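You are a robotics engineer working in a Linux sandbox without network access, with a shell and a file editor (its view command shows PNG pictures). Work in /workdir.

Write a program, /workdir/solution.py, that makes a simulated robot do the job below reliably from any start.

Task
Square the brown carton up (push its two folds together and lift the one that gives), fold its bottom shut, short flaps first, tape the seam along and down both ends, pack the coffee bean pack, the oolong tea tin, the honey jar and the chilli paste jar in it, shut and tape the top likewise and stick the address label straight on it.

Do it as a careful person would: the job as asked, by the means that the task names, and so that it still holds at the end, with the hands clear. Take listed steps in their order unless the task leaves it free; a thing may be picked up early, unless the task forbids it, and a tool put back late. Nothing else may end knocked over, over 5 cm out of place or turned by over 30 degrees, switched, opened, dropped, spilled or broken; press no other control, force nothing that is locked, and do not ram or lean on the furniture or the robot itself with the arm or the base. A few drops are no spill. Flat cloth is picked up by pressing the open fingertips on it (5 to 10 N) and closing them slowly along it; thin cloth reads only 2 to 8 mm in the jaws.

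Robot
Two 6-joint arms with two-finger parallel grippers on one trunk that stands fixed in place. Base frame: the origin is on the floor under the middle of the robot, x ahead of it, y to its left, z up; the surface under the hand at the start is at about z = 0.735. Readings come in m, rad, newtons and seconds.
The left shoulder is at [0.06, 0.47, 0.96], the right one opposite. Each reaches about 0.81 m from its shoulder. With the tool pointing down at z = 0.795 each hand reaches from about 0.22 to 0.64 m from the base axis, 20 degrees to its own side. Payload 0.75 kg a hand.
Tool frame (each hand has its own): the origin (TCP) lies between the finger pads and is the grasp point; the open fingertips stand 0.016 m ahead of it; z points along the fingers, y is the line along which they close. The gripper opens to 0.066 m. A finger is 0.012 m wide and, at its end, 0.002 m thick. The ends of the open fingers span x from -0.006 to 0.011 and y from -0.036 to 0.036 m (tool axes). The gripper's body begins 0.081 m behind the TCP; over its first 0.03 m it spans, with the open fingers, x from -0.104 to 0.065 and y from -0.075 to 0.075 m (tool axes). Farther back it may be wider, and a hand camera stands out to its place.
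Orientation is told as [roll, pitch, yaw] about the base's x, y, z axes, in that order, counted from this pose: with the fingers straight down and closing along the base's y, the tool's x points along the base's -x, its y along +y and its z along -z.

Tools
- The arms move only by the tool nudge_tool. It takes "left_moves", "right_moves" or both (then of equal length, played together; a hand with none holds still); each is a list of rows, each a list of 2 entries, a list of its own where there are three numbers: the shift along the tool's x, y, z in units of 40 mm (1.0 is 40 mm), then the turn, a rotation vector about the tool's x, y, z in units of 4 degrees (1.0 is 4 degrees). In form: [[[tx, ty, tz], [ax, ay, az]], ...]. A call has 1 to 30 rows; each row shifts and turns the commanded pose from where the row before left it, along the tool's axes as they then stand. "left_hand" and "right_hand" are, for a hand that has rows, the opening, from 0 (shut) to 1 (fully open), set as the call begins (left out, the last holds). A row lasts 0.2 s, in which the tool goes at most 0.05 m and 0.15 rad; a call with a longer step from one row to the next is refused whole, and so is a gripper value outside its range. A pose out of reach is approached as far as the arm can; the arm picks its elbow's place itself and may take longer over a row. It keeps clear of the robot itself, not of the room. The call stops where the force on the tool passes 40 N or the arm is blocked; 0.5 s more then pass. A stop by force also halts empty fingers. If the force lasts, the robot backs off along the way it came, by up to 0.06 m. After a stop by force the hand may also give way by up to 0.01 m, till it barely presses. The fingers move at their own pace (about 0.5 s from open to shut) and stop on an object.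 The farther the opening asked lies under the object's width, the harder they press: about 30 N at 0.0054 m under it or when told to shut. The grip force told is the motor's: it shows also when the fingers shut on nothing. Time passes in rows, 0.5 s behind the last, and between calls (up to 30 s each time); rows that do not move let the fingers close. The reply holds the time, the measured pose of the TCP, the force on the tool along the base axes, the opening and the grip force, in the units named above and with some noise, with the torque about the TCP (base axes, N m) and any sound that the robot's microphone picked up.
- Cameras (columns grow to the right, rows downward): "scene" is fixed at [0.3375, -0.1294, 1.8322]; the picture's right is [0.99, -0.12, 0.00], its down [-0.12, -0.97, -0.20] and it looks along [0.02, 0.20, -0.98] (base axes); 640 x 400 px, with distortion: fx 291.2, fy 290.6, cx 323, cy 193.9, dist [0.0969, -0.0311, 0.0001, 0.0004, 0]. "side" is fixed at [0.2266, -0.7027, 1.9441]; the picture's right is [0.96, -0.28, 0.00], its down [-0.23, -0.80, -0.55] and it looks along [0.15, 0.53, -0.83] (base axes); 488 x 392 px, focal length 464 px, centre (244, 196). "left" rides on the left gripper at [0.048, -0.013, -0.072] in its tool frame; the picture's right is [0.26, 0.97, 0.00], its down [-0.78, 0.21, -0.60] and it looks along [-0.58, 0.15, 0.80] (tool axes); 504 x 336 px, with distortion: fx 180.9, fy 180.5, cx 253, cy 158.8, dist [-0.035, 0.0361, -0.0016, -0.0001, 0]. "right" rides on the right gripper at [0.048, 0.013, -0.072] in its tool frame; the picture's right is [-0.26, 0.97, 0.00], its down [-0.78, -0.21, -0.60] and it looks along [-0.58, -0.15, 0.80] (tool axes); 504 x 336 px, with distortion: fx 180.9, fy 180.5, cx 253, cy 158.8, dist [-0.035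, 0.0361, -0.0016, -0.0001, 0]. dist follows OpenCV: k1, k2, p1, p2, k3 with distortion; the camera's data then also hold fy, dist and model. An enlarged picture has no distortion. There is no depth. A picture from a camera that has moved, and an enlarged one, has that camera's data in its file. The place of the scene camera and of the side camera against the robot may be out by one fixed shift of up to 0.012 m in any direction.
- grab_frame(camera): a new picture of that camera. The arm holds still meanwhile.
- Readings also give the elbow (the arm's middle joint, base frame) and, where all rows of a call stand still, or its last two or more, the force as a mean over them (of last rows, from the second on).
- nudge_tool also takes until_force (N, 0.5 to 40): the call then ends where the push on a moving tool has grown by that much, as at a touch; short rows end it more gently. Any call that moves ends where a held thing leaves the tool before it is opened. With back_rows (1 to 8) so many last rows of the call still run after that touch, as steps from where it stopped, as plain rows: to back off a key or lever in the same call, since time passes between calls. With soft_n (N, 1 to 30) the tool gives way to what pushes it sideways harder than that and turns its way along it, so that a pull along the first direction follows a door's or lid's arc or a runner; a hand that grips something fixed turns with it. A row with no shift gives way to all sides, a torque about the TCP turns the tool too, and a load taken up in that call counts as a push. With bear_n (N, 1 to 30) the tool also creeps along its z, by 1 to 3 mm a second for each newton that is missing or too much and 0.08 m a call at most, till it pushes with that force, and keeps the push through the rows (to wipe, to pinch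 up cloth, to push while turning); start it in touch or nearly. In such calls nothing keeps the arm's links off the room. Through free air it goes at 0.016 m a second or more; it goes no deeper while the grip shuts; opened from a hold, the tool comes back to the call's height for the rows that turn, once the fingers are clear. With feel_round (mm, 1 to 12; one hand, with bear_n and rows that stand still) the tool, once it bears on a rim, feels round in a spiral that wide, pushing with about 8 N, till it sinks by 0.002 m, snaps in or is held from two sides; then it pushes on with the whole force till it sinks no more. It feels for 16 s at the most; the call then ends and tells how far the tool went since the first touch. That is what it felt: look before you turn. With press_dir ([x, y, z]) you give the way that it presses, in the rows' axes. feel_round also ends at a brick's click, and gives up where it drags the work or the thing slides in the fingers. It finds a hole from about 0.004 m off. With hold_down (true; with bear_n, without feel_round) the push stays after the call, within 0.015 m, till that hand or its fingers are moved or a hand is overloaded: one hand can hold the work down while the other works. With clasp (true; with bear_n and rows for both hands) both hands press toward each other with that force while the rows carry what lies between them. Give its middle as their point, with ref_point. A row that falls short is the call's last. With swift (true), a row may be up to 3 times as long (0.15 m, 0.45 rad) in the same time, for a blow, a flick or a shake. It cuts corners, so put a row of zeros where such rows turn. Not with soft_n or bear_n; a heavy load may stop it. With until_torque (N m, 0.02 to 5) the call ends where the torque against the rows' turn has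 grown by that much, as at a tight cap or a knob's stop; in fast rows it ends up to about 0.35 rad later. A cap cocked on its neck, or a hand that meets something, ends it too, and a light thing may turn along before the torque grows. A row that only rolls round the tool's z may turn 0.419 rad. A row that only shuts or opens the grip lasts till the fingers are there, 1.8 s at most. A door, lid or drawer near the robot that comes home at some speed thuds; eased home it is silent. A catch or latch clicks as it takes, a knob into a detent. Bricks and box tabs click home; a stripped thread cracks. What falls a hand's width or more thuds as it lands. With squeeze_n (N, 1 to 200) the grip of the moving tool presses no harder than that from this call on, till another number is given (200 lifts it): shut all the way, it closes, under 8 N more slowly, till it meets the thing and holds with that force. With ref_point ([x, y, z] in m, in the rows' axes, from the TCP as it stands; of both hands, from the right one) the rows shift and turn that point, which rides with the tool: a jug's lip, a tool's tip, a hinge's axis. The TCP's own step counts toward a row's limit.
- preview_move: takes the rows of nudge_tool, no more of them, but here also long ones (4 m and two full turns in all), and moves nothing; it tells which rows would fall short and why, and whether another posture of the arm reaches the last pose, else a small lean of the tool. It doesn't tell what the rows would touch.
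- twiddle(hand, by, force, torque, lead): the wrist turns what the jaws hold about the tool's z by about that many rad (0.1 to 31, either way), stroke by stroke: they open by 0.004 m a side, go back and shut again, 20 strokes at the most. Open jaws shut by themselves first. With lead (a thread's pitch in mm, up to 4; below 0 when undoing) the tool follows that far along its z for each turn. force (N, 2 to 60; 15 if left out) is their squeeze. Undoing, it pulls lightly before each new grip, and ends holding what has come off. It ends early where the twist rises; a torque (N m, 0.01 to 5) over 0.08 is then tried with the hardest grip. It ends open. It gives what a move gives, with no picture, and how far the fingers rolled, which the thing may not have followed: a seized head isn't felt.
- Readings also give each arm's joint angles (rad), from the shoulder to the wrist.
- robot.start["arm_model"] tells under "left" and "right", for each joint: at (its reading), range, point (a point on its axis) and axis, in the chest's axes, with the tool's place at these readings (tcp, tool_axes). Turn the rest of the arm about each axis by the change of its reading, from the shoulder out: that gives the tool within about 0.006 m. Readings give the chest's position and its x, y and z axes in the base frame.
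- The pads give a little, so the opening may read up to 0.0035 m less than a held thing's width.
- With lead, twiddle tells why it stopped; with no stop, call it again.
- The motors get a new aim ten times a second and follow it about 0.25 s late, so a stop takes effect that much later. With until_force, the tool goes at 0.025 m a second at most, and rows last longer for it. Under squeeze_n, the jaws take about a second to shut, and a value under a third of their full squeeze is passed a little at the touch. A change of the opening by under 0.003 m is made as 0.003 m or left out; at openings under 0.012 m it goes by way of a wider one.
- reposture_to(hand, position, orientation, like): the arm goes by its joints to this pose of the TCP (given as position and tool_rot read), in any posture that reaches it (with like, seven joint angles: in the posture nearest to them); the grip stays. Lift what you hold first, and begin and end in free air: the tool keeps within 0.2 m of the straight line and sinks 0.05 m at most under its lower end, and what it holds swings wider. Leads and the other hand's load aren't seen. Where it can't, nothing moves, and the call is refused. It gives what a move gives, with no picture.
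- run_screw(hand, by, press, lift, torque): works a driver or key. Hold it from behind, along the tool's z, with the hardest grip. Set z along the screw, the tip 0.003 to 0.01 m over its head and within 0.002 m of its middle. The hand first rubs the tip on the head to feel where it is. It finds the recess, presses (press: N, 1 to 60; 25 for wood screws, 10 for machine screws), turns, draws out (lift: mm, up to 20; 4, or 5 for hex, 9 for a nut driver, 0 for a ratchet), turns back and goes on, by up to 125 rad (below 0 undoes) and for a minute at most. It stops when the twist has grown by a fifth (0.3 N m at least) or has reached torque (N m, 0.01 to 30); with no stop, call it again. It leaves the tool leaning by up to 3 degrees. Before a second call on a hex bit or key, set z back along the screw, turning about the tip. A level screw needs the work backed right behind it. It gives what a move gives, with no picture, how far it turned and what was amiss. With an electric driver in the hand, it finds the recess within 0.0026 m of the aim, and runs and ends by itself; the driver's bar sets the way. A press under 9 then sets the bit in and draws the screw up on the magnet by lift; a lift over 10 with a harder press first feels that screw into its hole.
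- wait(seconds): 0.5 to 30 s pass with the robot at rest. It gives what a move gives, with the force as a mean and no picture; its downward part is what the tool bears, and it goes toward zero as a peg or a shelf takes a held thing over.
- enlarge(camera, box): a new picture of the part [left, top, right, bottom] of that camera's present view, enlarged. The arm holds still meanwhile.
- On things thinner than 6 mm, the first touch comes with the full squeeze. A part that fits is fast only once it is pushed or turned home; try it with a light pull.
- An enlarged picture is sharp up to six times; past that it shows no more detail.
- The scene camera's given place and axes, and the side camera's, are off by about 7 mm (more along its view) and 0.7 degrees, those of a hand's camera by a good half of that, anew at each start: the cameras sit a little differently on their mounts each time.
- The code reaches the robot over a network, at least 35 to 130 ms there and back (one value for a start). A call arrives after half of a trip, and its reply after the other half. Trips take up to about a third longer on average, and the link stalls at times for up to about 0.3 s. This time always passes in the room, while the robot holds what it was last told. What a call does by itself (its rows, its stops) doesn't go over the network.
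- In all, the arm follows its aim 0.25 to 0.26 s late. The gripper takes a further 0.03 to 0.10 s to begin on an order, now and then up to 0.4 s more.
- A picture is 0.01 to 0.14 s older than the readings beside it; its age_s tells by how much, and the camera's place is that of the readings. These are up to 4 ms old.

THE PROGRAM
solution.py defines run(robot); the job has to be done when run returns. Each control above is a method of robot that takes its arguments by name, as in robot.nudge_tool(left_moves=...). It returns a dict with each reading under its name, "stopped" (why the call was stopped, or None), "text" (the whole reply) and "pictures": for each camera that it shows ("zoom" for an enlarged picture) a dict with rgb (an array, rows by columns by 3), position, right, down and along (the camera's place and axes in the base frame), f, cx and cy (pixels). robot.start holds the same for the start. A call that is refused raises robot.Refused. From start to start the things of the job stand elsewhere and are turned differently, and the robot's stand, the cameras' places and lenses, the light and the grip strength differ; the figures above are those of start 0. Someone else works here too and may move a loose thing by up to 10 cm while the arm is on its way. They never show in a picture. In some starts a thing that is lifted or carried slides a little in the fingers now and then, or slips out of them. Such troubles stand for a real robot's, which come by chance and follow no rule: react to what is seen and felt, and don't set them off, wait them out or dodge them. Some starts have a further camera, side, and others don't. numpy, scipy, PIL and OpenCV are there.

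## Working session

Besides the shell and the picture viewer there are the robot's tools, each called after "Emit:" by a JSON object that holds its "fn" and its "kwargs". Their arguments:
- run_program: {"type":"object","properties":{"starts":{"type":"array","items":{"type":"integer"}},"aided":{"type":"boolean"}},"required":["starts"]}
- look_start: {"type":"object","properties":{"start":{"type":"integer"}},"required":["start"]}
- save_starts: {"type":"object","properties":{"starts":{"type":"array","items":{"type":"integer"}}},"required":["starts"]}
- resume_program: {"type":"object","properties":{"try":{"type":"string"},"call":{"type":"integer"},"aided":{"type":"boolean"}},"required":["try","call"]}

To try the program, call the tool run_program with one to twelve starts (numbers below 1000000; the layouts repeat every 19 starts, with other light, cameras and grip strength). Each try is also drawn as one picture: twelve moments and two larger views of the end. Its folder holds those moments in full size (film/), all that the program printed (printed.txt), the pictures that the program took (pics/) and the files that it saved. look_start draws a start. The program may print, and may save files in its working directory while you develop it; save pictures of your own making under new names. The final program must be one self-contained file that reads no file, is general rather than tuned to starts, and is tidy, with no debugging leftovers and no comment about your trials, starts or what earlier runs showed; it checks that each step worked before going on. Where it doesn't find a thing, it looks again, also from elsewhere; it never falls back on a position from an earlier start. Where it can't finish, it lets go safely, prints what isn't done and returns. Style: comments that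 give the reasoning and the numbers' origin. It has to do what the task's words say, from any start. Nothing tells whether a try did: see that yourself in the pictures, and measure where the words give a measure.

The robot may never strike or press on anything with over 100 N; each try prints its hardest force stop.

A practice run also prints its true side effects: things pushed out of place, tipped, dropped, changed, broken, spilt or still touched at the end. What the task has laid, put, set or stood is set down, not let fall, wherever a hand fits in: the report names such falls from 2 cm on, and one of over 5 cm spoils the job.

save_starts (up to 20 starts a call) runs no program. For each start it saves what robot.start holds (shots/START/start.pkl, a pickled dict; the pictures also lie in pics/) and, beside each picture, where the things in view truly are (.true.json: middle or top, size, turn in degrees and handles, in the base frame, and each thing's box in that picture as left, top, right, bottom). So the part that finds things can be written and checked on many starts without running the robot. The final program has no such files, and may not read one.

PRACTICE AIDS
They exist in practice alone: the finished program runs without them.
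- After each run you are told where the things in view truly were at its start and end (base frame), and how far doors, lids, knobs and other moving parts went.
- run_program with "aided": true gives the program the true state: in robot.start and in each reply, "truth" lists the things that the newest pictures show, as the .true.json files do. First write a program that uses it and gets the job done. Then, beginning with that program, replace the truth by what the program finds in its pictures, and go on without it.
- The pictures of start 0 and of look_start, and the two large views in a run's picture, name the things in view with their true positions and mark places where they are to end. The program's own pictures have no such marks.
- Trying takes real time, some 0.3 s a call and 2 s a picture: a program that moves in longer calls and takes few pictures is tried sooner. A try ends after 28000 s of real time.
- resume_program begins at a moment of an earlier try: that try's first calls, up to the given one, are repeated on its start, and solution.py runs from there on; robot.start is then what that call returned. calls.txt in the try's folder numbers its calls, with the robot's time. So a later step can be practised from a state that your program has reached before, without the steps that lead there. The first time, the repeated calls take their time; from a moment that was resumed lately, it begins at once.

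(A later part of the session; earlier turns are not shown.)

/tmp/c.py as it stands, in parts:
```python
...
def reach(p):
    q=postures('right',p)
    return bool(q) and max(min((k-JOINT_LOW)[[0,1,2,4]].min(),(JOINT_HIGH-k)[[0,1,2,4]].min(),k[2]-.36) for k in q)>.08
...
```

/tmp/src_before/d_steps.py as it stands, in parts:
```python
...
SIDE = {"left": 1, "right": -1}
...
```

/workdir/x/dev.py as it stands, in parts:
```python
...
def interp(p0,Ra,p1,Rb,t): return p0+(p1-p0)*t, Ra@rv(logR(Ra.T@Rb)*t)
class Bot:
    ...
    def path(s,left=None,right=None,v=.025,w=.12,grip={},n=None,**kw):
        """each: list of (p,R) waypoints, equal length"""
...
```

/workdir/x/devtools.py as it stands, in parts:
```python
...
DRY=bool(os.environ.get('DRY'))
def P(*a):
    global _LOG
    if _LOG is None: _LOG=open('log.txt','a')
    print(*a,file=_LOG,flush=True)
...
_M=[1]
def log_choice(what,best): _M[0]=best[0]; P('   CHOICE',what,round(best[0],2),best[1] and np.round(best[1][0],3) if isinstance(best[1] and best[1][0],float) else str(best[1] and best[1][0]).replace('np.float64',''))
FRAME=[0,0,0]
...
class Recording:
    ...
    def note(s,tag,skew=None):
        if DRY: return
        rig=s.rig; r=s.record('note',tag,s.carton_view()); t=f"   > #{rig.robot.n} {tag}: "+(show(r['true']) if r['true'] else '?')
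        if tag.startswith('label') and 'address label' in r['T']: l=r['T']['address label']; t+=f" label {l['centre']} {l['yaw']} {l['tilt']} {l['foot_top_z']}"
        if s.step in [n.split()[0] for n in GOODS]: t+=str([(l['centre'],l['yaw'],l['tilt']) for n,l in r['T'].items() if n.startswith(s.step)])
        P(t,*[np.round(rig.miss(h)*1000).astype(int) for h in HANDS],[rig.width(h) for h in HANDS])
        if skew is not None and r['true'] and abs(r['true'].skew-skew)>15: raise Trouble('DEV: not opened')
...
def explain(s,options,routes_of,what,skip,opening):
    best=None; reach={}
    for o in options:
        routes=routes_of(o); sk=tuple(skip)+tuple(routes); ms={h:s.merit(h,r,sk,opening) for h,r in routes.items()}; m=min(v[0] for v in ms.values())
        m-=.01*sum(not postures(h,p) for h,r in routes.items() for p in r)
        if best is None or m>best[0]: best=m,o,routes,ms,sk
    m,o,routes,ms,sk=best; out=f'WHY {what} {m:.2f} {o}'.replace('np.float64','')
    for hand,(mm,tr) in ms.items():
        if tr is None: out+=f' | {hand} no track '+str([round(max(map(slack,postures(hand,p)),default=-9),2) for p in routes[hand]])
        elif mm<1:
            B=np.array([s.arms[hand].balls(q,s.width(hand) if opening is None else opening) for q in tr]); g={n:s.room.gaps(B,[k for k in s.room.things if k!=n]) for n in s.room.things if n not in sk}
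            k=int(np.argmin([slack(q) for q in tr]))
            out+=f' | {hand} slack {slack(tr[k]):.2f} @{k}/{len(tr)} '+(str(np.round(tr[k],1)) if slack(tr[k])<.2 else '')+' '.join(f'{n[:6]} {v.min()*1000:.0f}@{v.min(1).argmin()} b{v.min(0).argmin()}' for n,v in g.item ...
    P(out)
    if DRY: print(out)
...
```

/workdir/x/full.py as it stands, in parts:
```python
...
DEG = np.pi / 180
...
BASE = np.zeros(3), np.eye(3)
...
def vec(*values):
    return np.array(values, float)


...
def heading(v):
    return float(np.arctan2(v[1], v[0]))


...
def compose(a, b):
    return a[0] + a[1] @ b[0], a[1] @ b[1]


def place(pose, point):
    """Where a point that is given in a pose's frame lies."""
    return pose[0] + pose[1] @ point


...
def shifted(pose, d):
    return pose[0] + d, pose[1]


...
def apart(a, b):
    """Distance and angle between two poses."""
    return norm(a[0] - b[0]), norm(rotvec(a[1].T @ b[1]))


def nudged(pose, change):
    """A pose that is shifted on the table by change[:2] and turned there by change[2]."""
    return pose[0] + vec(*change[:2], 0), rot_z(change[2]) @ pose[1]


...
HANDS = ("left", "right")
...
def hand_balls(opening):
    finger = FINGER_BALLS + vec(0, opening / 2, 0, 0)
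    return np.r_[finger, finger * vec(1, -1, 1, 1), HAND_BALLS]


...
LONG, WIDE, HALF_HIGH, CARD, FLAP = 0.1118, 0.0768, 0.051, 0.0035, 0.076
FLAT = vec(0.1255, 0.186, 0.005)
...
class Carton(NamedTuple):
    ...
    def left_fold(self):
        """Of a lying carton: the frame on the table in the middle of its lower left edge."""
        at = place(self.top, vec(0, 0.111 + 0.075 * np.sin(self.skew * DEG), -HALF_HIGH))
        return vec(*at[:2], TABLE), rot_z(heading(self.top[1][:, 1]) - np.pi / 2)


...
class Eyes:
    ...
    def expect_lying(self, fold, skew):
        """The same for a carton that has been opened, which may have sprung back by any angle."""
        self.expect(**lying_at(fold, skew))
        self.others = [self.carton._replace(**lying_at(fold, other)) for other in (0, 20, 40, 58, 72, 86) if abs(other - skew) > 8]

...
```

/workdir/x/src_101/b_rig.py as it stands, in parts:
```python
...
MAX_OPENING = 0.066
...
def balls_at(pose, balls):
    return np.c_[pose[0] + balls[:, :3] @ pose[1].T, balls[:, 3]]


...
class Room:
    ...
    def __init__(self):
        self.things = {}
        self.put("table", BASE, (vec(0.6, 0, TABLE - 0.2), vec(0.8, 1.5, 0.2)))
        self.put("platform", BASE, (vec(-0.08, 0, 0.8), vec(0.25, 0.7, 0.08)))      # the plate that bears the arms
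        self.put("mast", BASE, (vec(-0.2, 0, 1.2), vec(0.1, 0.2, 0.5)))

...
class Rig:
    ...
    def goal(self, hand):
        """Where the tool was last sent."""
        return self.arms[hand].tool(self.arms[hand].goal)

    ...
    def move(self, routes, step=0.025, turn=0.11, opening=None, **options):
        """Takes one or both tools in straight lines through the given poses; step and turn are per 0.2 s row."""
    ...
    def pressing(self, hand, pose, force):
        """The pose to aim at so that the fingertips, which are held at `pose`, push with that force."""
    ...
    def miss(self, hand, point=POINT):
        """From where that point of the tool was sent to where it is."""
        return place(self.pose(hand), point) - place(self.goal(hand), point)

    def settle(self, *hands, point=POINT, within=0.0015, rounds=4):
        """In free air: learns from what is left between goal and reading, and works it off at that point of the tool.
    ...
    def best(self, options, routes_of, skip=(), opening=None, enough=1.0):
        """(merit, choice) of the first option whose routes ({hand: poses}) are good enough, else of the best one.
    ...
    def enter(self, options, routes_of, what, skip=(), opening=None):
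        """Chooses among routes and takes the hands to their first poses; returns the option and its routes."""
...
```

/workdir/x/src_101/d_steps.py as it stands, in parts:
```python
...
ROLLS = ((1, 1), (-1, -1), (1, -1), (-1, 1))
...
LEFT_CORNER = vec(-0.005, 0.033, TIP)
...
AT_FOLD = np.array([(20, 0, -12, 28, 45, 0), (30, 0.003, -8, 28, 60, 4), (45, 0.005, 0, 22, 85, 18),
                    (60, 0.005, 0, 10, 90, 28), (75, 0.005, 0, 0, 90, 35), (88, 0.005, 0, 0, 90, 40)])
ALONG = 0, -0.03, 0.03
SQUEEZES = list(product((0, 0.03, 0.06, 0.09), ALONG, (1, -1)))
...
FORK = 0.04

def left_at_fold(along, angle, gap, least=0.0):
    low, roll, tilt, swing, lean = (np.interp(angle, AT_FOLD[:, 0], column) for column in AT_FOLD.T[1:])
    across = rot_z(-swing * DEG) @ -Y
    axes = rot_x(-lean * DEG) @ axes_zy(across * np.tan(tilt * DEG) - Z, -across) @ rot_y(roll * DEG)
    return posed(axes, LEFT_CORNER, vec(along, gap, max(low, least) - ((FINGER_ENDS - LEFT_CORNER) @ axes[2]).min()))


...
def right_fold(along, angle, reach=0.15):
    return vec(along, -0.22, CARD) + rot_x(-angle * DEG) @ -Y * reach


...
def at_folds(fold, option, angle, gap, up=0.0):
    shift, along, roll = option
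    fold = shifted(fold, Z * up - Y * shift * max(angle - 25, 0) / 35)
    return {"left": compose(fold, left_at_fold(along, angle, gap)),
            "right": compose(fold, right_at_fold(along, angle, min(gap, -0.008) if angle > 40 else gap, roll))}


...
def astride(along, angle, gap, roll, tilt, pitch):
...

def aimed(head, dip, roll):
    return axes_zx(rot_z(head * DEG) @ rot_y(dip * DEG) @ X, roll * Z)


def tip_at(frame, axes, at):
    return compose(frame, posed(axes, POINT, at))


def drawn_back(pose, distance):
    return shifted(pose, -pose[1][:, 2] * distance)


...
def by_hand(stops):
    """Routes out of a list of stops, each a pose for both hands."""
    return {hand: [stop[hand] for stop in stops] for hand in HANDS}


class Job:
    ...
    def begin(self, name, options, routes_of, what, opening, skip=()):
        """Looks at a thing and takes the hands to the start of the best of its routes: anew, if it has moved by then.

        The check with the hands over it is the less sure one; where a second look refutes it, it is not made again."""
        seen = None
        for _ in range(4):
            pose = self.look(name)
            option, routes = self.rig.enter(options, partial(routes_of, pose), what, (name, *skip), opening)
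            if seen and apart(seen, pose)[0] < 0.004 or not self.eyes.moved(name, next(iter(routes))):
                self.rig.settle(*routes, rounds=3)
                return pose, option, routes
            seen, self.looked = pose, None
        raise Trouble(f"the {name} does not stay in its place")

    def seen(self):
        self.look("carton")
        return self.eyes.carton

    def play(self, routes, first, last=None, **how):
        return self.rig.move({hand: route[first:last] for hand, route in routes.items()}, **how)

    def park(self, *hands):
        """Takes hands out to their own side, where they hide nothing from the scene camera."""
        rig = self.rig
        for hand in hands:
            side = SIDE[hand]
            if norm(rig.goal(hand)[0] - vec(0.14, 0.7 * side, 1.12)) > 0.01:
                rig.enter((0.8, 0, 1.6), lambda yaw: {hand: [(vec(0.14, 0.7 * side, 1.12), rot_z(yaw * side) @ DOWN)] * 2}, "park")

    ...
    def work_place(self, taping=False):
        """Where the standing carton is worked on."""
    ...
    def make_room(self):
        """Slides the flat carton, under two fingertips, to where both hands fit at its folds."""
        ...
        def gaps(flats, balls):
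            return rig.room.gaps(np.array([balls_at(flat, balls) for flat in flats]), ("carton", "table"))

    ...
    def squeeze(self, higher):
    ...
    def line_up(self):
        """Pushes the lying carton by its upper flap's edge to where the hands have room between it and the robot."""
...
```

```bash
cd /workdir && cat e1.py; cat dry; cat build.py; cat S; sed -n 1,60p src/a_math.py; grep -n "^def \|^class \|    def " src/a_math.py src/c1_view.py src/c2_cameras.py
```

```text
def run(robot):
    job=new_job(robot); go(job,None,os.environ.get('LAST'))
#!/bin/bash
# dry START... : kinematic dry run of solution.py; logs in /tmp/dry/START/log.txt
one() { mkdir -p /tmp/dry/$1; cd /tmp/dry/$1; rm -f *; DRY=1 OMP_NUM_THREADS=1 python3 -c "
import runpy,sys,time; sys.path.insert(0,'/workdir/x'); import full
t=time.time(); f=full.Fake($1); runpy.run_path('/workdir/solution.py')['run'](f)
low=[' '.join(l.split()[1:]) for l in open('log.txt') if 'CHOICE' in l and ' 1.0 ' not in l]
print('layout $1 sim %d s cpu %d s'%(f.rows*.2,time.time()-t),'; '.join(l.split(' (')[0] for l in low))" 2>&1 | tail -${T:-4} | cut -c1-${C:-400}; }
export -f one; printf '%s\n' "$@" | xargs -P2 -I{} bash -c 'one {}'
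#!/usr/bin/env python3
"""build.py            -> final solution.py (no DEV lines)
   build.py exp.py     -> x/full.py (sources+devtools) and solution.py = experiment importing it"""
import sys,glob,re
src=''.join(open(f).read() for f in sorted(glob.glob('/workdir/src/*.py')))
open('/workdir/x/full.py','w').write(src+'\n'+open('/workdir/x/devtools.py').read())
if len(sys.argv)>1:
    if sys.argv[1]!='-': open('/workdir/solution.py','w').write("import sys; sys.path.insert(0,'/workdir/x')\nfrom full import *\n"+open(sys.argv[1]).read())
else:
    open('/workdir/solution.py','w').write(''.join(l for l in src.splitlines(True) if not l.rstrip().endswith('# DEV')))
#!/bin/bash
# S RUN FROMSTEP N start... : condensed logs
r=$1; f=$2; n=$3; shift 3
for s in "$@"; do echo == $s; sed -n "/STEP $f/,\$p" runs/${r}_start$s/log.txt | grep -v "^CK\|CHOICE.* 1.0 \|LOOK${X:+\|$X}" | sed 's/up \[0 0 0 0\] low \[0 0 0 0\]//; s/low \[0 0 0 0\]//; s/array//g; s/  */ /g; s/\[ /[/g; s/(\[/[/g; s/\])/]/g' | cut -c1-${C:-160} | head -$n; done
from functools import partial
from itertools import product
from typing import NamedTuple

import cv2
import numpy as np
from scipy.optimize import least_squares
from scipy.spatial.transform import Rotation

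# ------------------------------------------------------------------ geometry
# A pose is a pair (position, rotation matrix); the matrix's columns are the frame's axes in the base frame.

X, Y, Z = np.eye(3)
DEG = np.pi / 180
TABLE = 0.735                       # height of the table top, as the task gives it
DOWN = np.diag([-1.0, 1.0, -1.0])   # the tool's axes at roll = pitch = yaw = 0
BASE = np.zeros(3), np.eye(3)


class Trouble(Exception):
    """A step cannot go on; the text says why."""


class Stop(Trouble):
    """The robot has stopped a move."""


class Slip(Trouble):
    """A thing has left the fingers."""


def vec(*values):
    return np.array(values, float)


def norm(v):
    return float(np.linalg.norm(v))


def unit(v):
    return np.asarray(v, float) / norm(v)


def rot_x(a):
    c, s = np.cos(a), np.sin(a)
    return np.array([[1, 0, 0], [0, c, -s], [0, s, c]])


def rot_y(a):
    c, s = np.cos(a), np.sin(a)
    return np.array([[c, 0, s], [0, 1, 0], [-s, 0, c]])


def rot_z(a):
    c, s = np.cos(a), np.sin(a)
    return np.array([[c, -s, 0], [s, c, 0], [0, 0, 1]])


def rot(v):
    """Rotation matrix of a rotation vector."""
src/a_math.py:20:class Trouble(Exception):
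src/a_math.py:24:class Stop(Trouble):
src/a_math.py:28:class Slip(Trouble):
src/a_math.py:32:def vec(*values):
src/a_math.py:36:def norm(v):
src/a_math.py:40:def unit(v):
src/a_math.py:44:def rot_x(a):
src/a_math.py:49:def rot_y(a):
src/a_math.py:54:def rot_z(a):
src/a_math.py:59:def rot(v):
src/a_math.py:64:def rotvec(m):
src/a_math.py:68:def wrap(a, period=2 * np.pi):
src/a_math.py:72:def heading(v):
src/a_math.py:76:def axes_zy(z, y):
src/a_math.py:83:def axes_zx(z, x):
src/a_math.py:88:def compose(a, b):
src/a_math.py:92:def place(pose, point):
src/a_math.py:97:def posed(axes, point, at):
src/a_math.py:102:def invert(a):
src/a_math.py:106:def between(a, b, t):
src/a_math.py:110:def shifted(pose, d):
src/a_math.py:114:def as_pose(six):
src/a_math.py:118:def apart(a, b):
src/a_math.py:123:def nudged(pose, change):
src/a_math.py:128:def placed(pose, points):
src/a_math.py:132:def directions(vectors):
src/a_math.py:136:def block(centre, half):
src/a_math.py:141:def circle(centre, radius, count=24):
src/a_math.py:163:def other_hand(hand):
src/a_math.py:167:def links(hand, q):
src/a_math.py:178:def forward(hand, q):
src/a_math.py:182:def postures(hand, pose):
src/a_math.py:197:def slack(q):
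src/c1_view.py:5:class View:
src/c1_view.py:8:    def __init__(self, picture, pose):
src/c1_view.py:14:    def pixels(self, points):
src/c1_view.py:25:    def shows(self, pixels):
src/c1_view.py:28:    def lifted(self, points, z):
src/c1_view.py:33:    def cover(self, solids):
src/c1_view.py:37:    def behind(self, balls):
src/c1_view.py:43:class Plan:
src/c1_view.py:46:    def __init__(self, views, centre, half):
src/c1_view.py:57:    def pixels(self, points):
src/c1_view.py:60:    def places(self, pixels):
src/c1_view.py:63:    def cover(self, solids):
src/c1_view.py:66:    def find(self, evidence, pattern, reach, yaws=(0,)):
src/c1_view.py:78:def camera_pose(picture):
src/c1_view.py:83:def hulls(shape, outlines):
src/c1_view.py:90:def blur(image, sigma):
src/c1_view.py:94:def grown(mask, by):
src/c1_view.py:100:def ramp(values, low, high):
src/c1_view.py:105:def tints(rgb, sigma=0.8):
src/c1_view.py:111:def against(inside, outside):
src/c1_view.py:116:def disc_pattern(radius, rim=0.008):
src/c1_view.py:120:def box_pattern(half_u, half_v, rim=0.012):
src/c1_view.py:121:    def pattern(u, v):
src/c1_view.py:127:def sampled(image, pixels):
src/c1_view.py:132:def search(scores, spread, rounds=7, count=200):
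src/c1_view.py:146:def polished(pose, score, spread):
src/c1_view.py:152:def total(evidence, mask):
src/c1_view.py:156:class Edges:
src/c1_view.py:161:    def __init__(self, view):
src/c1_view.py:181:    def courses(self, pixels):
src/c1_view.py:188:    def read(layers, pixels, ways):
src/c1_view.py:192:    def along(self, layers, lines):
src/c1_view.py:199:    def best(self, lines_of, tried, spread):
src/c2_cameras.py:5:def features(plan, usable):
src/c2_cameras.py:15:class Cameras:
src/c2_cameras.py:26:    def __init__(self, rig):
src/c2_cameras.py:34:    def scene_pose(self, given):
src/c2_cameras.py:37:    def hand_pose(self, hand, q):
src/c2_cameras.py:40:    def whole(self):
src/c2_cameras.py:44:    def zoom(self, centre, radius):
src/c2_cameras.py:56:    def from_hand(self, hand):
src/c2_cameras.py:65:    def survey(self):
src/c2_cameras.py:71:    def matches(view, spots, descriptors, reach):
src/c2_cameras.py:92:    def corrected(self, spots):
src/c2_cameras.py:98:    def fit(self, sights, units):
src/c2_cameras.py:106:        def misfit(units):
src/c2_cameras.py:121:    def calibrate(self, table, heights, looks):
```

```bash
cd /workdir && sed -n 1,76p src/c1_view.py; sed -n 127,211p src/c1_view.py; sed -n 40,70p src/c2_cameras.py; cat x/g3.py
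```

```text
# ------------------------------------------------------------------ pictures

class View:
    """A picture, with the true pose of its camera (axes: right, down, along)."""

    def __init__(self, picture, pose):
        self.rgb, self.pose = picture["rgb"], pose
        self.focal, self.centre = vec(picture["f"], picture.get("fy") or picture["f"]), vec(picture["cx"], picture["cy"])
        self.dist = np.zeros(5) if picture.get("dist") is None else vec(*picture["dist"])
        self.hidden = np.zeros(self.rgb.shape[:2], np.uint8)       # where something known stands in the way

    def pixels(self, points):
        """Where points (an array of any shape) show in the picture; far outside it for those beside the camera."""
        local = (points - self.pose[0]) @ self.pose[1]
        ahead = local[..., 2:] > 0.45 * np.linalg.norm(local, axis=-1, keepdims=True)
        xy = local[..., :2] / np.where(ahead, local[..., 2:], 1)
        if self.dist.any():
            k1, k2, p1, p2, k3 = self.dist
            r2 = (xy * xy).sum(-1, keepdims=True)
            xy = xy * (1 + r2 * (k1 + r2 * (k2 + r2 * k3)) + 2 * xy @ [[p2], [p1]]) + r2 * [p2, p1]
        return np.where(ahead, xy * self.focal + self.centre, -999)

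    def shows(self, pixels):
        return ((pixels > 1) & (pixels < vec(*self.rgb.shape[1::-1]) - 2)).all(-1)

    def lifted(self, points, z):
        """The points at height z that this camera sees in line with the given ones."""
        rays = points - self.pose[0]
        return self.pose[0] + rays * (z - self.pose[0][2]) / rays[..., 2:]

    def cover(self, solids):
        """The mask of the pixels that convex solids (each an array of its corners) take up."""
        return hulls(self.rgb.shape[:2], [self.pixels(solid) for solid in solids])

    def behind(self, balls):
        """The mask of the pixels that balls take up."""
        rim = circle(0, 1, 12) @ self.pose[1].T
        return self.cover([ball[:3] + rim * ball[3] for ball in balls if self.pixels(ball[:3] + rim * ball[3]).min() > -999])


class Plan:
    """A level plane as one or more pictures show it, at 1 mm a pixel. Rows run along x, columns along y."""

    def __init__(self, views, centre, half):
        x, y = (np.arange(-round(h * 1000), round(h * 1000) + 1) / 1000 for h in half)
        self.grid = centre + np.stack(np.broadcast_arrays(x[:, None], y[None, :], 0.0), axis=-1)
        self.rgb, self.shown = np.zeros(self.grid.shape, np.uint8), np.zeros(self.grid.shape[:2], bool)
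        for view in views:
            at = view.pixels(self.grid).astype(np.float32)
            has = view.shows(at)
            self.rgb[has] = cv2.remap(view.rgb, at[..., 0], at[..., 1], cv2.INTER_LINEAR)[has]
            self.shown |= has & (cv2.remap(view.hidden, at[..., 0], at[..., 1], cv2.INTER_NEAREST) == 0)
        self.eye = views[0]

    def pixels(self, points):
        return (self.eye.lifted(points, self.grid[0, 0, 2]) - self.grid[0, 0])[..., 1::-1] * 1000

    def places(self, pixels):
        return self.grid[0, 0] + np.c_[pixels[:, 1], pixels[:, 0], 0 * pixels[:, 0]] / 1000

    def cover(self, solids):
        return hulls(self.shown.shape, [self.pixels(solid) for solid in solids])

    def find(self, evidence, pattern, reach, yaws=(0,)):
        """(score, pose) where the evidence fits best to a pattern: weights as a function of the thing's own (u, v)."""
        x, y = np.mgrid[-reach:reach + 1, -reach:reach + 1] / 1000
        best = -np.inf, None
        for yaw in np.array(yaws) * DEG:
            kernel = pattern(x * np.cos(yaw) + y * np.sin(yaw), y * np.cos(yaw) - x * np.sin(yaw)).astype(np.float32)
            score = cv2.filter2D(np.float32(evidence * self.shown), -1, kernel, borderType=cv2.BORDER_CONSTANT)
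            if score.max() > best[0]:
                best = float(score.max()), (self.grid[np.unravel_index(score.argmax(), score.shape)], rot_z(yaw))
        return best

def sampled(image, pixels):
    at = np.float32(pixels).reshape(1, -1, 2)
    return cv2.remap(image, at[..., 0], at[..., 1], cv2.INTER_LINEAR, borderMode=cv2.BORDER_REPLICATE)[0]


def search(scores, spread, rounds=7, count=200):
    """The numbers, round zero within about `spread`, that score highest, and their score (cross-entropy method).

    `scores` takes an array with one set of numbers in each row."""
    draws = np.random.default_rng(0)
    mean, root = np.zeros(len(spread)), np.diag(spread)
    for _ in range(rounds):
        tried = mean + draws.standard_normal((count, len(spread))) @ root.T
        moved = tried[np.argsort(-scores(tried))[:max(count // 8, 8)]] - mean
        root = np.linalg.cholesky(0.7 * moved.T @ moved / len(moved) + 0.15 * root @ root.T)
        mean = mean + moved.mean(0)
    return mean, float(scores(mean[None])[0])


def polished(pose, score, spread):
    """(score, pose): the best pose on the table within about `spread` (m, m, rad) of the given one."""
    change, best = search(lambda changes: np.array([score(nudged(pose, c)) for c in changes]), spread, 10, 50)
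    return best, nudged(pose, change)


def total(evidence, mask):
    return cv2.mean(evidence, mask)[0] * cv2.countNonZero(mask)


class Edges:
    """How clearly a picture shows an edge at each pixel, for each of eight directions; 0 on average and where hidden."""

    WAYS = 8

    def __init__(self, view):
        self.view = view
        light, warm, yellow = tints(view.rgb)
        image = blur(np.dstack([light, 4 * warm, 1.5 * yellow]), 1)
        slopes = [cv2.Sobel(image, -1, *order) / 8 for order in ((1, 0), (0, 1))]
        self.open = np.float32(1 - view.hidden)
        self.open[[0, -1]] = self.open[:, [0, -1]] = 0
        edges = []
        y, x = np.mgrid[-7:8, -7:8]
        for angle in np.arange(self.WAYS) * np.pi / self.WAYS:
            # The slope across a line adds up along it, while grain and print cancel.
            c, s = np.cos(angle), np.sin(angle)
            line = np.exp(-(x * c + y * s) ** 2 / 32 - (y * c - x * s) ** 2 / 0.5)
            across = cv2.filter2D(np.float32(c * slopes[1] - s * slopes[0]), -1, line / line.sum())
            strength = np.sqrt((across * across).sum(-1))
            edges.append(strength / (strength + 0.03))
        self.fine = np.array([(edge - blur(edge, 8)) * self.open for edge in edges])
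        wide = [blur(cv2.dilate(edge, np.ones((3, 3))), 1.5) for edge in edges]
        self.coarse = np.array([(edge - blur(edge, 8)) * self.open for edge in wide])

    def courses(self, pixels):
        """For points along lines (the last axis but one): the lines' directions there, and the lengths between them."""
        sides = np.gradient(pixels, axis=-2)
        ways = np.round(np.arctan2(sides[..., 1], sides[..., 0]) / np.pi * self.WAYS).astype(int) % self.WAYS
        return ways, np.minimum(np.linalg.norm(sides, axis=-1), 50)

    @staticmethod
    def read(layers, pixels, ways):
        column, row = (np.clip(np.int32(pixels[..., i] + 0.5), 0, layers.shape[2 - i] - 1) for i in (0, 1))
        return layers[ways, row, column]

    def along(self, layers, lines):
        """The mean evidence along the parts in sight of lines in the room: an array (..., line, point, 3)."""
        pixels = self.view.pixels(lines)
        ways, lengths = self.courses(pixels)
        in_sight = (self.read(self.open[None], pixels, 0) * lengths).sum((-1, -2))
        return (self.read(layers, pixels, ways) * lengths).sum((-1, -2)) / (in_sight + 20)

    def best(self, lines_of, tried, spread):
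        """(evidence, numbers): the numbers, near one of those tried, for which lines_of(numbers) fit best."""
        found = []
        for index in np.argsort(-self.along(self.coarse, np.array([lines_of(numbers) for numbers in tried])))[:3]:
            numbers = tried[index]
            for layers, steps in ((self.coarse, spread), (self.fine, spread / 2)):
                lines = lines_of(numbers)
                slopes = np.array([lines_of(numbers + step) - lines for step in np.diag(steps)])
                change, value = search(lambda c: self.along(layers, lines + np.tensordot(c, slopes, 1)) - 0.0003 * (c * c).sum(1),
                                       np.ones(len(steps)))
                numbers = numbers + change * steps
            found.append((value, numbers))
        return max(found, key=lambda pair: pair[0])
    def whole(self):
        """The scene camera's first picture, for its lens and its true pose."""
        return View(self.rig.robot.start["pictures"]["scene"], self.scene_pose(self.given.pose))

    def zoom(self, centre, radius):
        """An enlarged picture of the scene camera that shows this much round a point; None if that is out of view."""
        size = vec(*self.given.rgb.shape[1::-1])
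        middle = self.given.pixels(centre)
        half = np.minimum(radius * self.given.focal[0] / norm(centre - self.given.pose[0]) / size[1], 0.5) * size
        if not self.given.shows(np.clip(size / 2, middle - half[1] / 2, middle + half[1] / 2)):
            return None
        middle = np.clip(middle, half, size - half)
        box = [int(round(v)) for v in (*(middle - half), *(middle + half))]
        picture = self.rig.robot.enlarge(camera="scene", box=box)["pictures"]["zoom"]
        return View(picture, self.scene_pose(camera_pose(picture)))

    def from_hand(self, hand):
        """A hand camera's picture, and the joint readings at which it was taken."""
        self.rig.reading = self.rig.robot.wait(seconds=0.5)        # the soft arm rings for that long after a move
        picture = self.rig.robot.grab_frame(camera=hand)["pictures"][hand]
        q = self.rig.joints(hand)
        read = postures(hand, compose(camera_pose(picture), invert(self.mount[hand])))
        q = next((p for p in read if np.abs(p - q).max() < 2 * DEG), q)
        return View(picture, self.hand_pose(hand, q)), q

    def survey(self):
        """Enlarged pictures that cover the table, at about 1 mm a pixel."""
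        views = [self.zoom(vec(x, y, TABLE), 0.19) for x in (0.36, 0.63) for y in (-0.42, -0.15, 0.12, 0.39, 0.66)]
        return [view for view in views if view]

    @staticmethod
import sys; sys.path.insert(0,'/workdir/x')
from ds import *
np.set_printoptions(precision=2)
for s in (0,1,3,16):
    rs=records(f'/workdir/runs/101_start{s}'); print('==',s)
    last={}
    for r in rs:
        if r['kind']=='look' and r['name']=='carton': last[r['step']]=r
    first={}
    for r in rs:
        if r['kind']=='look' and r['name']=='carton': first.setdefault(r['step'],r)
    for r in [last['long1'],first['turn1'],last['turn1'],first['lay'],last['long2'],first['turn2'],first['back']]:
        v=unpack(r); E=Edges(v); top=r['found'].top
        ys=np.linspace(-.105,.105,7); out=[]
        for a,b in zip(ys,ys[1:]):
            out.append(sum(max(E.along(E.fine,placed(top,np.array([np.linspace(vec(sx*(.024+d),a,CARD),vec(sx*(.024+d),b,CARD),8)]))) for d in np.arange(-4,5)/1000) for sx in(1,-1))/2)
        prof=[E.along(E.fine,placed(top,np.array([np.linspace(vec(x,-.1,CARD),vec(x,.1,CARD),30)]))) for x in np.arange(-30,31)/1000]
        print(r['step'],np.array(out),'peaks',np.argmax(prof[:20])-30,np.argmax(prof[40:])+10)
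    for nm,nxt in zip(GOODS,['chilli','honey','oolong','unsplay']):
        r=first[nxt]; v=unpack(r); top=r['found'].top; at=place(top,Y*GOODS[nm][3])
        sc,p=Eyes.FINDERS[nm]([v],r['wood'],at,(.06,.06)); t=true_pose(r['T'],nm)
        sc2,_=Eyes.FINDERS[nm]([unpack(first[nm.split()[0]])],r['wood'],at,(.06,.06))
        print('  ',nm[:6],'%.2f'%sc,np.round((p[0]-at)[:2]*1000),t and np.round((t[0]-at)[:2]*1000),'before %.2f'%sc2,end=';')
    for r in (last['label'],[r for r in rs if r['name']=='end'][0]):
        v=unpack(r); E=Edges(v); top=r['true'].top if r['true'] else r['guess'].top
        base=compose(top,(vec(-.034,0,CARD),rot_z(np.pi/2)))
        tried=np.array(list(product(np.arange(-5,6)*.003,np.arange(-7,8)*.003,np.arange(-5,6)*3*DEG)))
        ev,n=E.best(lambda n:placed(nudged(base,n),outline('label')),tried,vec(.002,.002,DEG))
        print('\n   label %.2f'%ev,np.round(n[:2]*1000),round(n[2]/DEG,1),'white %.2f'%find_label([v],r['wood'],base[0],(.11,.11),base[0][2])[0],end='')
    print()
```

```bash
cd /workdir && C=260 ./S 101 square 30 2 6; ls x/lay | head -30; cat x/ds.py
```

```text
== 2
STEP square
 CARTON #14 [0.32] [0.358 0.002 0.741] yaw -4.6 tilt 90 skew 88 no truth
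 FIT [-0.0135] -0.4
 SLIDE [-45. -20. 0.] 18 [0.0079]
 CARTON #27 [0.32] [0.319 -0.029 0.741] yaw 12.7 tilt 90 skew 88 err [0 0 0 0 0 0 0 0]
 FIT [0.0055] 0.34
 SLIDE [0. 0. 0.] 3 [0.0115]
 CARTON #37 [0.32] [0.321 -0.03 0.741] yaw 15.5 tilt 90 skew 88 err [0 0 0 0 0 0 0 0]
 FIT [0.0113] 0.94
 CHOICE squeeze the folds 0.94 (0, -0.03, 1)
 SET [2.4 -2. ] 376.6 [-0.5 -0.4 0.5] [-0.1 1. 0.1] [-1. 2. 2.] [-2. -0. 2.]
 FLAT 365.7 [6.8 2.7 0.3] [5.5 -5.4 -1.2] [2. 7. 9.] [1. -5. 2.]
 PUSH 12 4.4 365.1 [-4. 5.3 -1.8] [7. -15.7 -2.5] [-8. 13. 10.] [3. -12. -2.]
 PUSH 17 6.7 361.4 [-4.1 8.9 -3.9] [9.9 -17.6 -2.4] [-8. 17. 7.] [3. -14. -1.]
 > #57 20: [0.329 -0.028 0.76 ] yaw 14.7 tilt 91 skew 74 [-4 8 -4] [10 -17 -3] [0.0659, 0.0659]
 > #59 60: [0.32 0.007 0.802] yaw 13.9 tilt 90 skew 34 [-1 3 -2] [6 -8 -1] [0.0659, 0.0659]
 CARTON #63 [0.34, 0.13, 0.12, 0.33, 0.34, 0.34] [0.327 -0.025 0.761] yaw 13.8 tilt 90 skew 73 no truth
 CHOICE open the carton out 0.1 (0.06, -0.03, 1, 20, 12)
 > #80 42: [0.327 -0.026 0.761] yaw 13.7 tilt 91 skew 73 [0 -1 1] [0 0 0] [0.0659, 0.04]
#81 t=148.1 l [0.267 0.11 0.786] e[3 3 -8] r[3. 1.4 -0.1] F[-0.3 3. 1.8] w0.0659 0.3 q[0.93 0.41 2.3 -0.97 -0.35 0.65]
#81 t=148.1 r [0.339 -0.083 0.886] e[16 -35 13] r[-0.4 1.1 -0.9] F[4.1 -0.3 1. ] w0.0411 2.4 q[0.77 0.25 1.85 0.31 0.71 0.31]
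 !! ['square', 'open_out', 'play'] ["left hand out of reach, approached as far as the arm can: row 28 (row 28: the arm would meet the robot's body; short by 0.005 m and 0.035 rad)"]
 !! MISHAP square a hand has met something
 > #82 mishap: [0.311 -0.015 0.812] yaw 12.5 tilt 90 skew 11 up [0 0 2 0] [0 0 0] [0 0 0] [0.0659, 0.0411]
 CARTON #90 WIDE [0.36] [0.304 0.005 0.768] yaw 11.7 tilt 90 skew 67 no truth
 CHOICE open the carton out -0.4 None
WHY open the carton out -1.18 (0.06, -0.03, 1, 20, 12) | left slack 0.29 @12/20 platfo -12@16 b10 oolong -14@5 b13 tray 8@2 b2
 !! MISHAP square there is no room or reach to open the carton out
 > #91 mishap: ? [2 -2 -2] [-3 -5 -12] [0.0659, 0.04]
 CHOICE open the carton out -0.4 None
== 6
STEP square
 CARTON #14 [0.22] [0.399 0.148 0.741] yaw -0.5 tilt 90 skew 88 no truth
 FIT [-0.0073] -0.4
 SLIDE [-60. -10. 0.] 12 [0.012]
 CARTON #27 [0.22] [0.35 0.129 0.741] yaw 10.3 tilt 90 skew 88 err [1 0 0 0 0 0 0 0]
 FIT [0.0008] 0.61
 CHOICE squeeze the folds 0.61 (0.09, -0.03, 1)
 SET [0.1 -2.4] 379.8 [-2. 0.2 0.1] [0.5 -1.2 -0.1] [-0. -0. 1.] [4. 4. -2.]
 FLAT 367.4 [-1.3 4.7 -0.3] [1.9 -5.1 -0. ] [-3. 5. 4.] [4. -2. -1.]
 PUSH 12 0.5 363.3 [1.2 3.8 -0.8] [11.6 -15.9 -3.9] [-4. 10. 10.] [1. -10. -1.]
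 > #45 20: [0.361 0.128 0.761] yaw 12.4 tilt 90 skew 73 [2 3 -1] [12 -16 -5] [0.0659, 0.0659]
 > #47 60: [0.353 0.078 0.804] yaw 10.8 tilt 90 skew 32 [0 4 -4] [2 -4 1] [0.0659, 0.0659]
 CARTON #51 [0.32, 0.15, 0.13, 0.32, 0.32, 0.32] [0.36 0.132 0.76 ] yaw 10.5 tilt 90 skew 74 no truth
 CHOICE open the carton out -0.4 None
WHY open the carton out -0.86 ((0.105), -0.03, 1, 20, 12) | left slack 0.42 @16/21 oolong -10@5 b13
 !! MISHAP square there is no room or reach to open the carton out
 > #52 mishap: ? [-1 -4 -5] [2 6 -3] [0.0659, 0.0659]
 CHOICE open the carton out -0.4 None
WHY open the carton out -0.86 ((0.105), -0.03, 1, 20, 12) | left slack 0.42 @16/21 oolong -10@5 b13
 !! MISHAP square there is no room or reach to open the carton out
 > #53 mishap: ? [-1 -4 -5] [2 6 -3] [0.0659, 0.0659]
 CHOICE open the carton out -0.4 None
WHY open the carton out -0.86 ((0.105), -0.03, 1, 20, 12) | left slack 0.42 @16/21 oolong -10@5 b13
 !! MISHAP square there is no room or reach to open the carton out
 > #54 mishap: ? [-1 -4 -5] [2 6 -3] [0.0659, 0.0659]
 CHOICE open the carton out -0.4 None
WHY open the carton out -0.86 ((0.105), -0.03, 1, 20, 12) | left slack 0.42 @16/21 oolong -10@5 b13
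 !! MISHAP square there is no room or reach to open the carton out
 > #55 mishap: ? [-1 -4 -5] [2 6 -3] [0.0659, 0.0659]
 CHOICE open the carton out -0.4 None
0.pkl
1.pkl
10.pkl
11.pkl
12.pkl
13.pkl
14.pkl
15.pkl
16.pkl
17.pkl
18.pkl
2.pkl
3.pkl
4.pkl
5.pkl
6.pkl
7.pkl
8.pkl
9.pkl
import sys; sys.path.insert(0,'/workdir/x')
from full import *
import collections
def dataset(runs=None):
    out=[]
    for d in sorted(glob.glob('/workdir/runs/*/rec.pkl')):
        run=d.split('/')[-2]
        if runs and not any(run.startswith(r) for r in runs): continue
        try: rs=records(os.path.dirname(d))
        except Exception as e: print(run,e); continue
        for r in rs: r['run']=run; out.append(r)
    return out
if __name__=='__main__':
    D=dataset(); c=collections.Counter((r['step'],r['kind'],r['name'] if r['kind']!='note' else '') for r in D)
    for k,v in sorted(c.items()): print(k,v,end='; ')
    print(collections.Counter(r['run'] for r in D))
```

```bash
cd /workdir && cat > /tmp/p1.py <<'EOF'
import sys; sys.path.insert(0,'/workdir/x'); from sub import sub
sub('src/b_rig.py','(vec(-0.08, 0, 0.8), vec(0.25, 0.7, 0.08)))','(vec(-0.08, 0, 0.8), vec(0.258, 0.7, 0.088)))')
sub('src/d_steps.py',
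'''def left_at_fold(along, angle, gap, least=0.0):
    low, roll, tilt, swing, lean = (np.interp(angle, AT_FOLD[:, 0], column) for column in AT_FOLD.T[1:])
''','''def left_at_fold(along, angle, gap, least=0.0, late=1.0):
    low, roll, tilt, swing, lean = (np.interp(angle, AT_FOLD[:, 0], column) for column in AT_FOLD.T[1:])
    lean *= (lean / AT_FOLD[-1, -1]) ** (late - 1)
''',
'def aimed(head, dip, roll):',
'''class Opening(NamedTuple):
    """One way of opening the lying carton out, from the frame at its left fold and the angle that its wall has."""

    fold: tuple
    start: float
    shift: float        # how far the carton is pushed to the right meanwhile
    steep: float        # from which wall angle on
    late: float         # over 1, the left hand leans later
    along: float        # the hands' place along the folds
    roll: int           # and the right hand's posture
    tilt: float
    pitch: float

    def fold_at(self, share=1.0):
        return shifted(self.fold, Y * (0.004 - self.shift * share))

    def together(self, rig, angle, down=-1.0, away=0.0, up=0.0):
        angle, steep = max(angle, self.start), max(self.start, self.steep)
        fold = shifted(self.fold_at(np.clip((angle - steep) / max(self.steep + 43 - steep, 5), 0, 1)), Z * up)
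        high, slope = np.interp(angle, (22, 42, 60, 90), (0.0055, 0.0095, 0.014, 0.03)), max(angle, 35) * DEG
        left = left_at_fold(self.along, angle, (CARD - (high - CARD) * np.cos(slope)) / np.sin(slope), high, self.late)
        right = astride(self.along, angle, away, self.roll, self.tilt, self.pitch * min(angle / 90, 1) ** 2)
        spring = Y * np.interp(angle, (self.start, 99), (0, 4))
        return {"left": rig.pressing("left", compose(fold, left), -spring),
                "right": rig.pressing("right", compose(fold, right), spring - Z * down)}

    def alone(self, rig, angle, down, more=0.0):
        arc = right_fold(0, angle) - right_fold(0, 99) + Y * more - Z * (MAX_OPENING - FORK) / 2 * np.sin(self.tilt * DEG)
        pose = shifted(astride(self.along, 99, 0, self.roll, self.tilt, self.pitch), arc)
        return rig.pressing("right", compose(self.fold_at(), pose), Y * 2 * (down > 2) - Z * down)

    def back(self, rig, more=0.0):
        way = [self.alone(rig, *stop, more) for stop in ((122, 1.5), (110, 1), (98, 0), (90, -1))]
        return way + [shifted(way[-1], Z * 0.045)]

    def routes(self, rig):
        stops = (0, -1, 0.016, 0.05), (0, -1, 0.016), (0, -1, -0.005), (30, -1, -0.006), (42, 0, -0.003), (56, 0.5), (70, 1.5), (85, 3), (92, 5), (99, 7)
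        routes = by_hand([self.together(rig, *stop) for stop in stops])
        routes["left"] += [drawn_back(routes["left"][-1], 0.025), shifted(drawn_back(routes["left"][-1], 0.07), Z * 0.03)]
        routes["right"] += [self.alone(rig, *stop) for stop in ((99, 7), (108, 5), (118, 3.5), (127, 3), (135, 3))] + self.back(rig)
        return routes


def aimed(head, dip, roll):''',
'    def open_out(self):<<>>    def line_up(self):',
'''    def openings(self, fold, skew):
        """The ways of opening the carton out that are worth trying, those that end near the work place first."""
        walls = np.array([[x, y + np.cos(angle * DEG) * r, np.sin(angle * DEG) * r, 0.012] for y, angle in ((0, 43), (-0.22, 100))
                          for x in np.linspace(-0.13, 0.13, 10) for r in np.linspace(0.03, 0.155, 7)])

        def is_free(shift):
            there = shifted(fold, Y * (0.004 - shift))
            return there[0][1] > 0.03 and self.rig.room.gaps(balls_at(there, walls), ("carton", "table")).min() > 0

        wanted = fold[0][1] - 0.11 - self.work_place()[0][1]
        shifts = sorted(filter(is_free, np.arange(0, 0.125, 0.015)), key=lambda s: abs(s - wanted)) or [0.06]
        return [Opening(fold, np.clip(90 - skew, 10, 80), shift, steep, late, along, *right)
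                for steep, late in ((42, 1), (28, 1), (28, 3.5)) for shift in shifts for along in ALONG
                for right in ((1, 20, 12), (1, 20, 25), (1, 28, 25), (1, 22, 0), (-1, 22, 25))]

    def room_to_open(self, fold, skew, enough):
        options = [way for way in self.openings(fold, skew) if way.pitch == 12 or way.tilt == 28]
        return self.rig.best(options, lambda way: way.routes(self.rig), ("carton", "table"), MAX_OPENING, enough)[0]

    def open_out(self):
        rig, eyes = self.rig, self.eyes
        _, way, routes = self.begin("carton", lambda: self.openings(eyes.carton.left_fold(), eyes.carton.skew),
                                    lambda _, way: way.routes(rig), "open the carton out", MAX_OPENING, ("table",))
        self.play(routes, 1, 2, step=0.012, opening={"right": FORK})
        rig.settle(*HANDS, point=LEFT_CORNER, within=0.001)
        self.eyes.note("42")  # DEV
        self.play(routes, 2, 10, step=0.006)
        rig.move({"right": routes["right"][10]}, step=0.003, opening={"right": MAX_OPENING})
        self.eyes.note("42")  # DEV
        rig.move({"left": routes["left"][10:]}, step=0.012)
        eyes.expect_lying(way.fold_at(), -5)
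        self.park("left")
        self.eyes.note("alone")  # DEV
        if DRY: rig.miss = lambda *_: vec(0, 0, 1)  # DEV
        if rig.miss("right")[2] < 0.005:
            rig.move({"right": shifted(rig.goal("right"), Z * 0.06)})
            eyes.expect_lying(way.fold_at(), 65)
            return
        rig.move({"right": routes["right"][11:15]}, step=0.006)
        if DRY: del rig.miss  # DEV
        more = 0.0
        while rig.pose("right")[0][2] > way.alone(rig, 133, 0)[0][2] and more < 0.04:
            if DRY: break  # DEV
            more += 0.007
            rig.move({"right": way.alone(rig, 135, 3, more)}, step=0.005)
        P('   MORE', more, round((rig.pose("right")[0][2] - way.alone(rig, 135, 0)[0][2]) * 1000, 1))  # DEV
        self.eyes.note("137")  # DEV
        rig.move({"right": way.back(rig, more)}, step=0.007)
        eyes.expect_lying(shifted(way.fold_at(), Y * (more + 0.01)), 3)

''',
'''            option, routes = self.rig.enter(options, partial(routes_of, pose), what, (name, *skip), opening)''',
'''            option, routes = self.rig.enter(options() if callable(options) else options, partial(routes_of, pose), what, (name, *skip), opening)''')
sub('x/devtools.py',"else str(best[1] and best[1][0]).replace('np.float64',''))","else str(best[1] and (tuple(np.round(best[1][0][1:],3)) if isinstance(best[1][0],Opening) else best[1][0])).replace('np.float64',''))",
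"out=f'WHY {what} {m:.2f} {o}'","out=f'WHY {what} {m:.2f} {o[1:] if isinstance(o,Opening) else o}'")
EOF
python3 /tmp/p1.py && ./build.py e1.py && time LAST=square WHY=o ./dry $(seq 0 18)
```

```text
layout 1 sim 85 s cpu 0 s 
layout 0 sim 85 s cpu 0 s 
WHY open the carton out -0.02 (np.int64(20), 0.06, 42, 1, -0.03, 1, 20, 12) | left slack 0.22 @12/20 platfo -0@16 b10 oolong 12@4 b13
layout 2 sim 103 s cpu 2 s squeeze the folds 0.95; open the carton out -0.02
layout 3 sim 95 s cpu 4 s open the carton out 0.99
layout 5 sim 85 s cpu 0 s 
layout 4 sim 98 s cpu 3 s 
layout 7 sim 83 s cpu 0 s 
layout 8 sim 113 s cpu 2 s squeeze the folds 0.92
layout 6 sim 99 s cpu 5 s slide the flat carton 0.87
layout 10 sim 86 s cpu 0 s 
layout 9 sim 100 s cpu 2 s 
WHY squeeze the folds 0.60 (0, -0.03, 1) | right slack 0.59 @3/20 gun 7@2 b8
layout 11 sim 86 s cpu 1 s squeeze the folds 0.6
layout 12 sim 85 s cpu 0 s 
layout 13 sim 86 s cpu 0 s 
layout 14 sim 85 s cpu 0 s 
layout 15 sim 99 s cpu 2 s 
layout 16 sim 98 s cpu 3 s 
layout 18 sim 97 s cpu 2 s 
layout 17 sim 99 s cpu 5 s 
real	0m24.480s
user	0m46.382s
sys	0m1.362s
```

```bash
cd /workdir && cat > /tmp/p1.py <<'EOF'
import sys; sys.path.insert(0,'/workdir/x'); from sub import sub
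sub('src/d_steps.py',
'    def make_room(self):<<>>    def squeeze(self, higher):',
'''    def make_room(self, good):
        """Slides the flat or barely opened carton, under two fingertips, to where both hands fit at its folds."""
        rig, eyes, skew = self.rig, self.eyes, self.seen().skew
        fold = Y * FLAT[1] - Z * FLAT[2], np.eye(3)
        folds = np.array([[x, y, 0, 0] for x in np.linspace(-FLAT[0], FLAT[0], 26) for y in (-FLAT[1], FLAT[1])])
        hands = np.concatenate([balls_at(pose, hand_balls(MAX_OPENING)) for along in ALONG for stop in ((2, 0.006), (30, -0.008))
                                for pose in at_folds(fold, (0, along, 1), *stop).values()])

        def merit(flat):
            at = compose(flat, fold)
            if skew < 83:
                return self.room_to_open(at, skew, 0.7)
            # The squeeze drags the carton about 8 mm away from the robot, and leaves its wall at 17 degrees.
            first = rig.best(SQUEEZES, partial(squeezing, at), ("carton", "table"), MAX_OPENING, 0.7)[0]
            return min(first, self.room_to_open(shifted(at, X * 0.008), 73, min(first, 0.7))) if first > 0 else first

        def gaps(flats, balls):
            return rig.room.gaps(np.array([balls_at(flat, balls) for flat in flats]), ("carton", "table"))

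        def fit(flats):
            return np.minimum(gaps(flats, hands).reshape(len(flats), len(ALONG), -1).min(2).max(1), 0.012)

        def target(flat):
            changes = np.array(list(product(np.arange(-4, 6) * 0.015, np.arange(-4, 6) * 0.01, np.arange(-6, 7) * 3 * DEG)))
            flats = [nudged(flat, change) for change in changes]
            x, yaw = flat[0][0] + changes[:, 0], heading(flat[1][:, 0]) + changes[:, 2]
            # On its way the carton must come no nearer to its neighbours than it is, or than 5 mm.
            room = min(gaps([flat], folds).min(), 0.005)
            brush = np.min([gaps([nudged(flat, change * t) for change in changes], folds).min(1) - room for t in (0.2, 0.4, 0.7, 1)], axis=0)
            worth = (fit(flats) + 3 * np.minimum(brush, 0) - np.abs(np.clip(x, max(0.365, eyes.corner[0] + 0.1), 0.47) - x)
                     - 0.03 * (np.hypot(*changes.T[:2]) + np.abs(x - 0.45) / 2) - 0.005 * (np.abs(changes[:, 2]) + np.abs(yaw)))
            # That is a quick guess. The best places by it are tried with the whole move, and the arms' reach.
            best = -np.inf, flat
            for index in np.argsort(-worth)[:40]:
                if best[0] < worth[index] + 0.0084:
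                    best = max(best, (worth[index] + 0.012 * min(merit(flats[index]), 0.7), flats[index]), key=lambda pair: pair[0])
                    if os.environ.get('TARGET'): P('     ', np.round(changes[index] * [1000, 1000, 1 / DEG]), round(worth[index] * 1000, 1), round(merit(flats[index]), 2))  # DEV
            return best[1]

        def routes_of(_, option):
            dip, rolls = option
            flat, over = eyes.carton.flat(), 0.035 + 0.15 * np.cos(skew * DEG)
            stops = [(flat, over, 0), (flat, 0.006, 0), (flat, -0.001, 3), (to, -0.001, 3), (to, over, 0)]
            return {hand: [rig.pressing(hand, tip_at(BASE, aimed(-55 * side, dip, roll), place(pose, vec(-0.03, 0.15 * side, up + 0.005 - 0.002 * side))), -Z * force)
                           for pose, up, force in stops] for (hand, side), roll in zip(SIDE.items(), rolls)}

        for _ in range(3):
            flat, skew = self.seen().flat(), self.seen().skew
            P('   FIT', fit([flat]), round(merit(flat), 2))  # DEV
            if merit(flat) > good and (flat[0][0] > 0.355 or skew < 83):
                return
            to = target(flat)
            if max(apart(flat, to)) < 0.001:
                return
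            P('   SLIDE', np.round((to[0] - flat[0]) * 1000), round((heading(to[1][:, 0]) - heading(flat[1][:, 0])) / DEG), fit([to]))  # DEV
            _, _, routes = self.begin("carton", [(82, rolls) for rolls in ROLLS], routes_of, "slide the flat carton", 0, ("table",))
            self.play(routes, 1, 2, step=0.012)
            self.play(routes, 2, 4, step=0.005)
            self.play(routes, 4, step=0.012)
            eyes.expect_lying(compose(to, fold), skew)

    def square(self):
        if self.seen().skew > 83:
            self.make_room(0.55)
        if self.seen().skew > 83:
            self.squeeze(next(self.heights))
            self.park(*HANDS)
        if 55 < self.seen().skew < 83:
            self.make_room(0.1)
        if self.seen().skew < 83:
            self.open_out()

''')
EOF
python3 /tmp/p1.py && ./build.py e1.py && time TARGET=1 LAST=square WHY=o ./dry 2 3 6 8 15 16 11 17; grep -v CHOICE /tmp/dry/2/log.txt | head -70
```

```text
layout 3 sim 98 s cpu 6 s 
layout 2 sim 116 s cpu 20 s squeeze the folds 0.95; open the carton out 0.67
layout 6 sim 99 s cpu 13 s slide the flat carton 0.87
layout 15 sim 99 s cpu 2 s 
layout 8 sim 113 s cpu 3 s squeeze the folds 0.92
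layout 11 sim 99 s cpu 7 s 
layout 16 sim 98 s cpu 9 s 
layout 17 sim 99 s cpu 5 s 
STEP square
   FIT [-0.0127] -0.4
      [-45. -20.  18.] 6.1 0.64
   SLIDE [-45. -20.   0.] 18 [0.0114]
   FIT [0.0114] 0.64
   SET [-2.5 -3. ] 377.9 [ 0. -0.  0.] [0. 0. 0.] [0. 1. 0.] [ 0.  0. -0.]
   FLAT 357.8 [ 0. -0.  0.] [0. 0. 0.] [0. 1. 0.] [ 0.  0. -0.]
   PUSH 12 -3.5 343.0 [ 0. -0.  0.] [0. 0. 0.] [0. 1. 0.] [ 0.  0. -0.]
   FIT [0.0114] -0.02
      [0. 0. 3.] 9.2 0.3
      [0. 0. 0.] 9.1 -0.02
      [ 0. 10.  3.] 8.9 -0.4
      [15.  0.  0.] 5.6 0.67
   SLIDE [15.  0.  0.] 0 [0.0081]
   FIT [0.0081] 0.67
   MORE 0.0 -5.8
DONE
real	0m38.457s
user	1m11.565s
sys	0m0.755s
```

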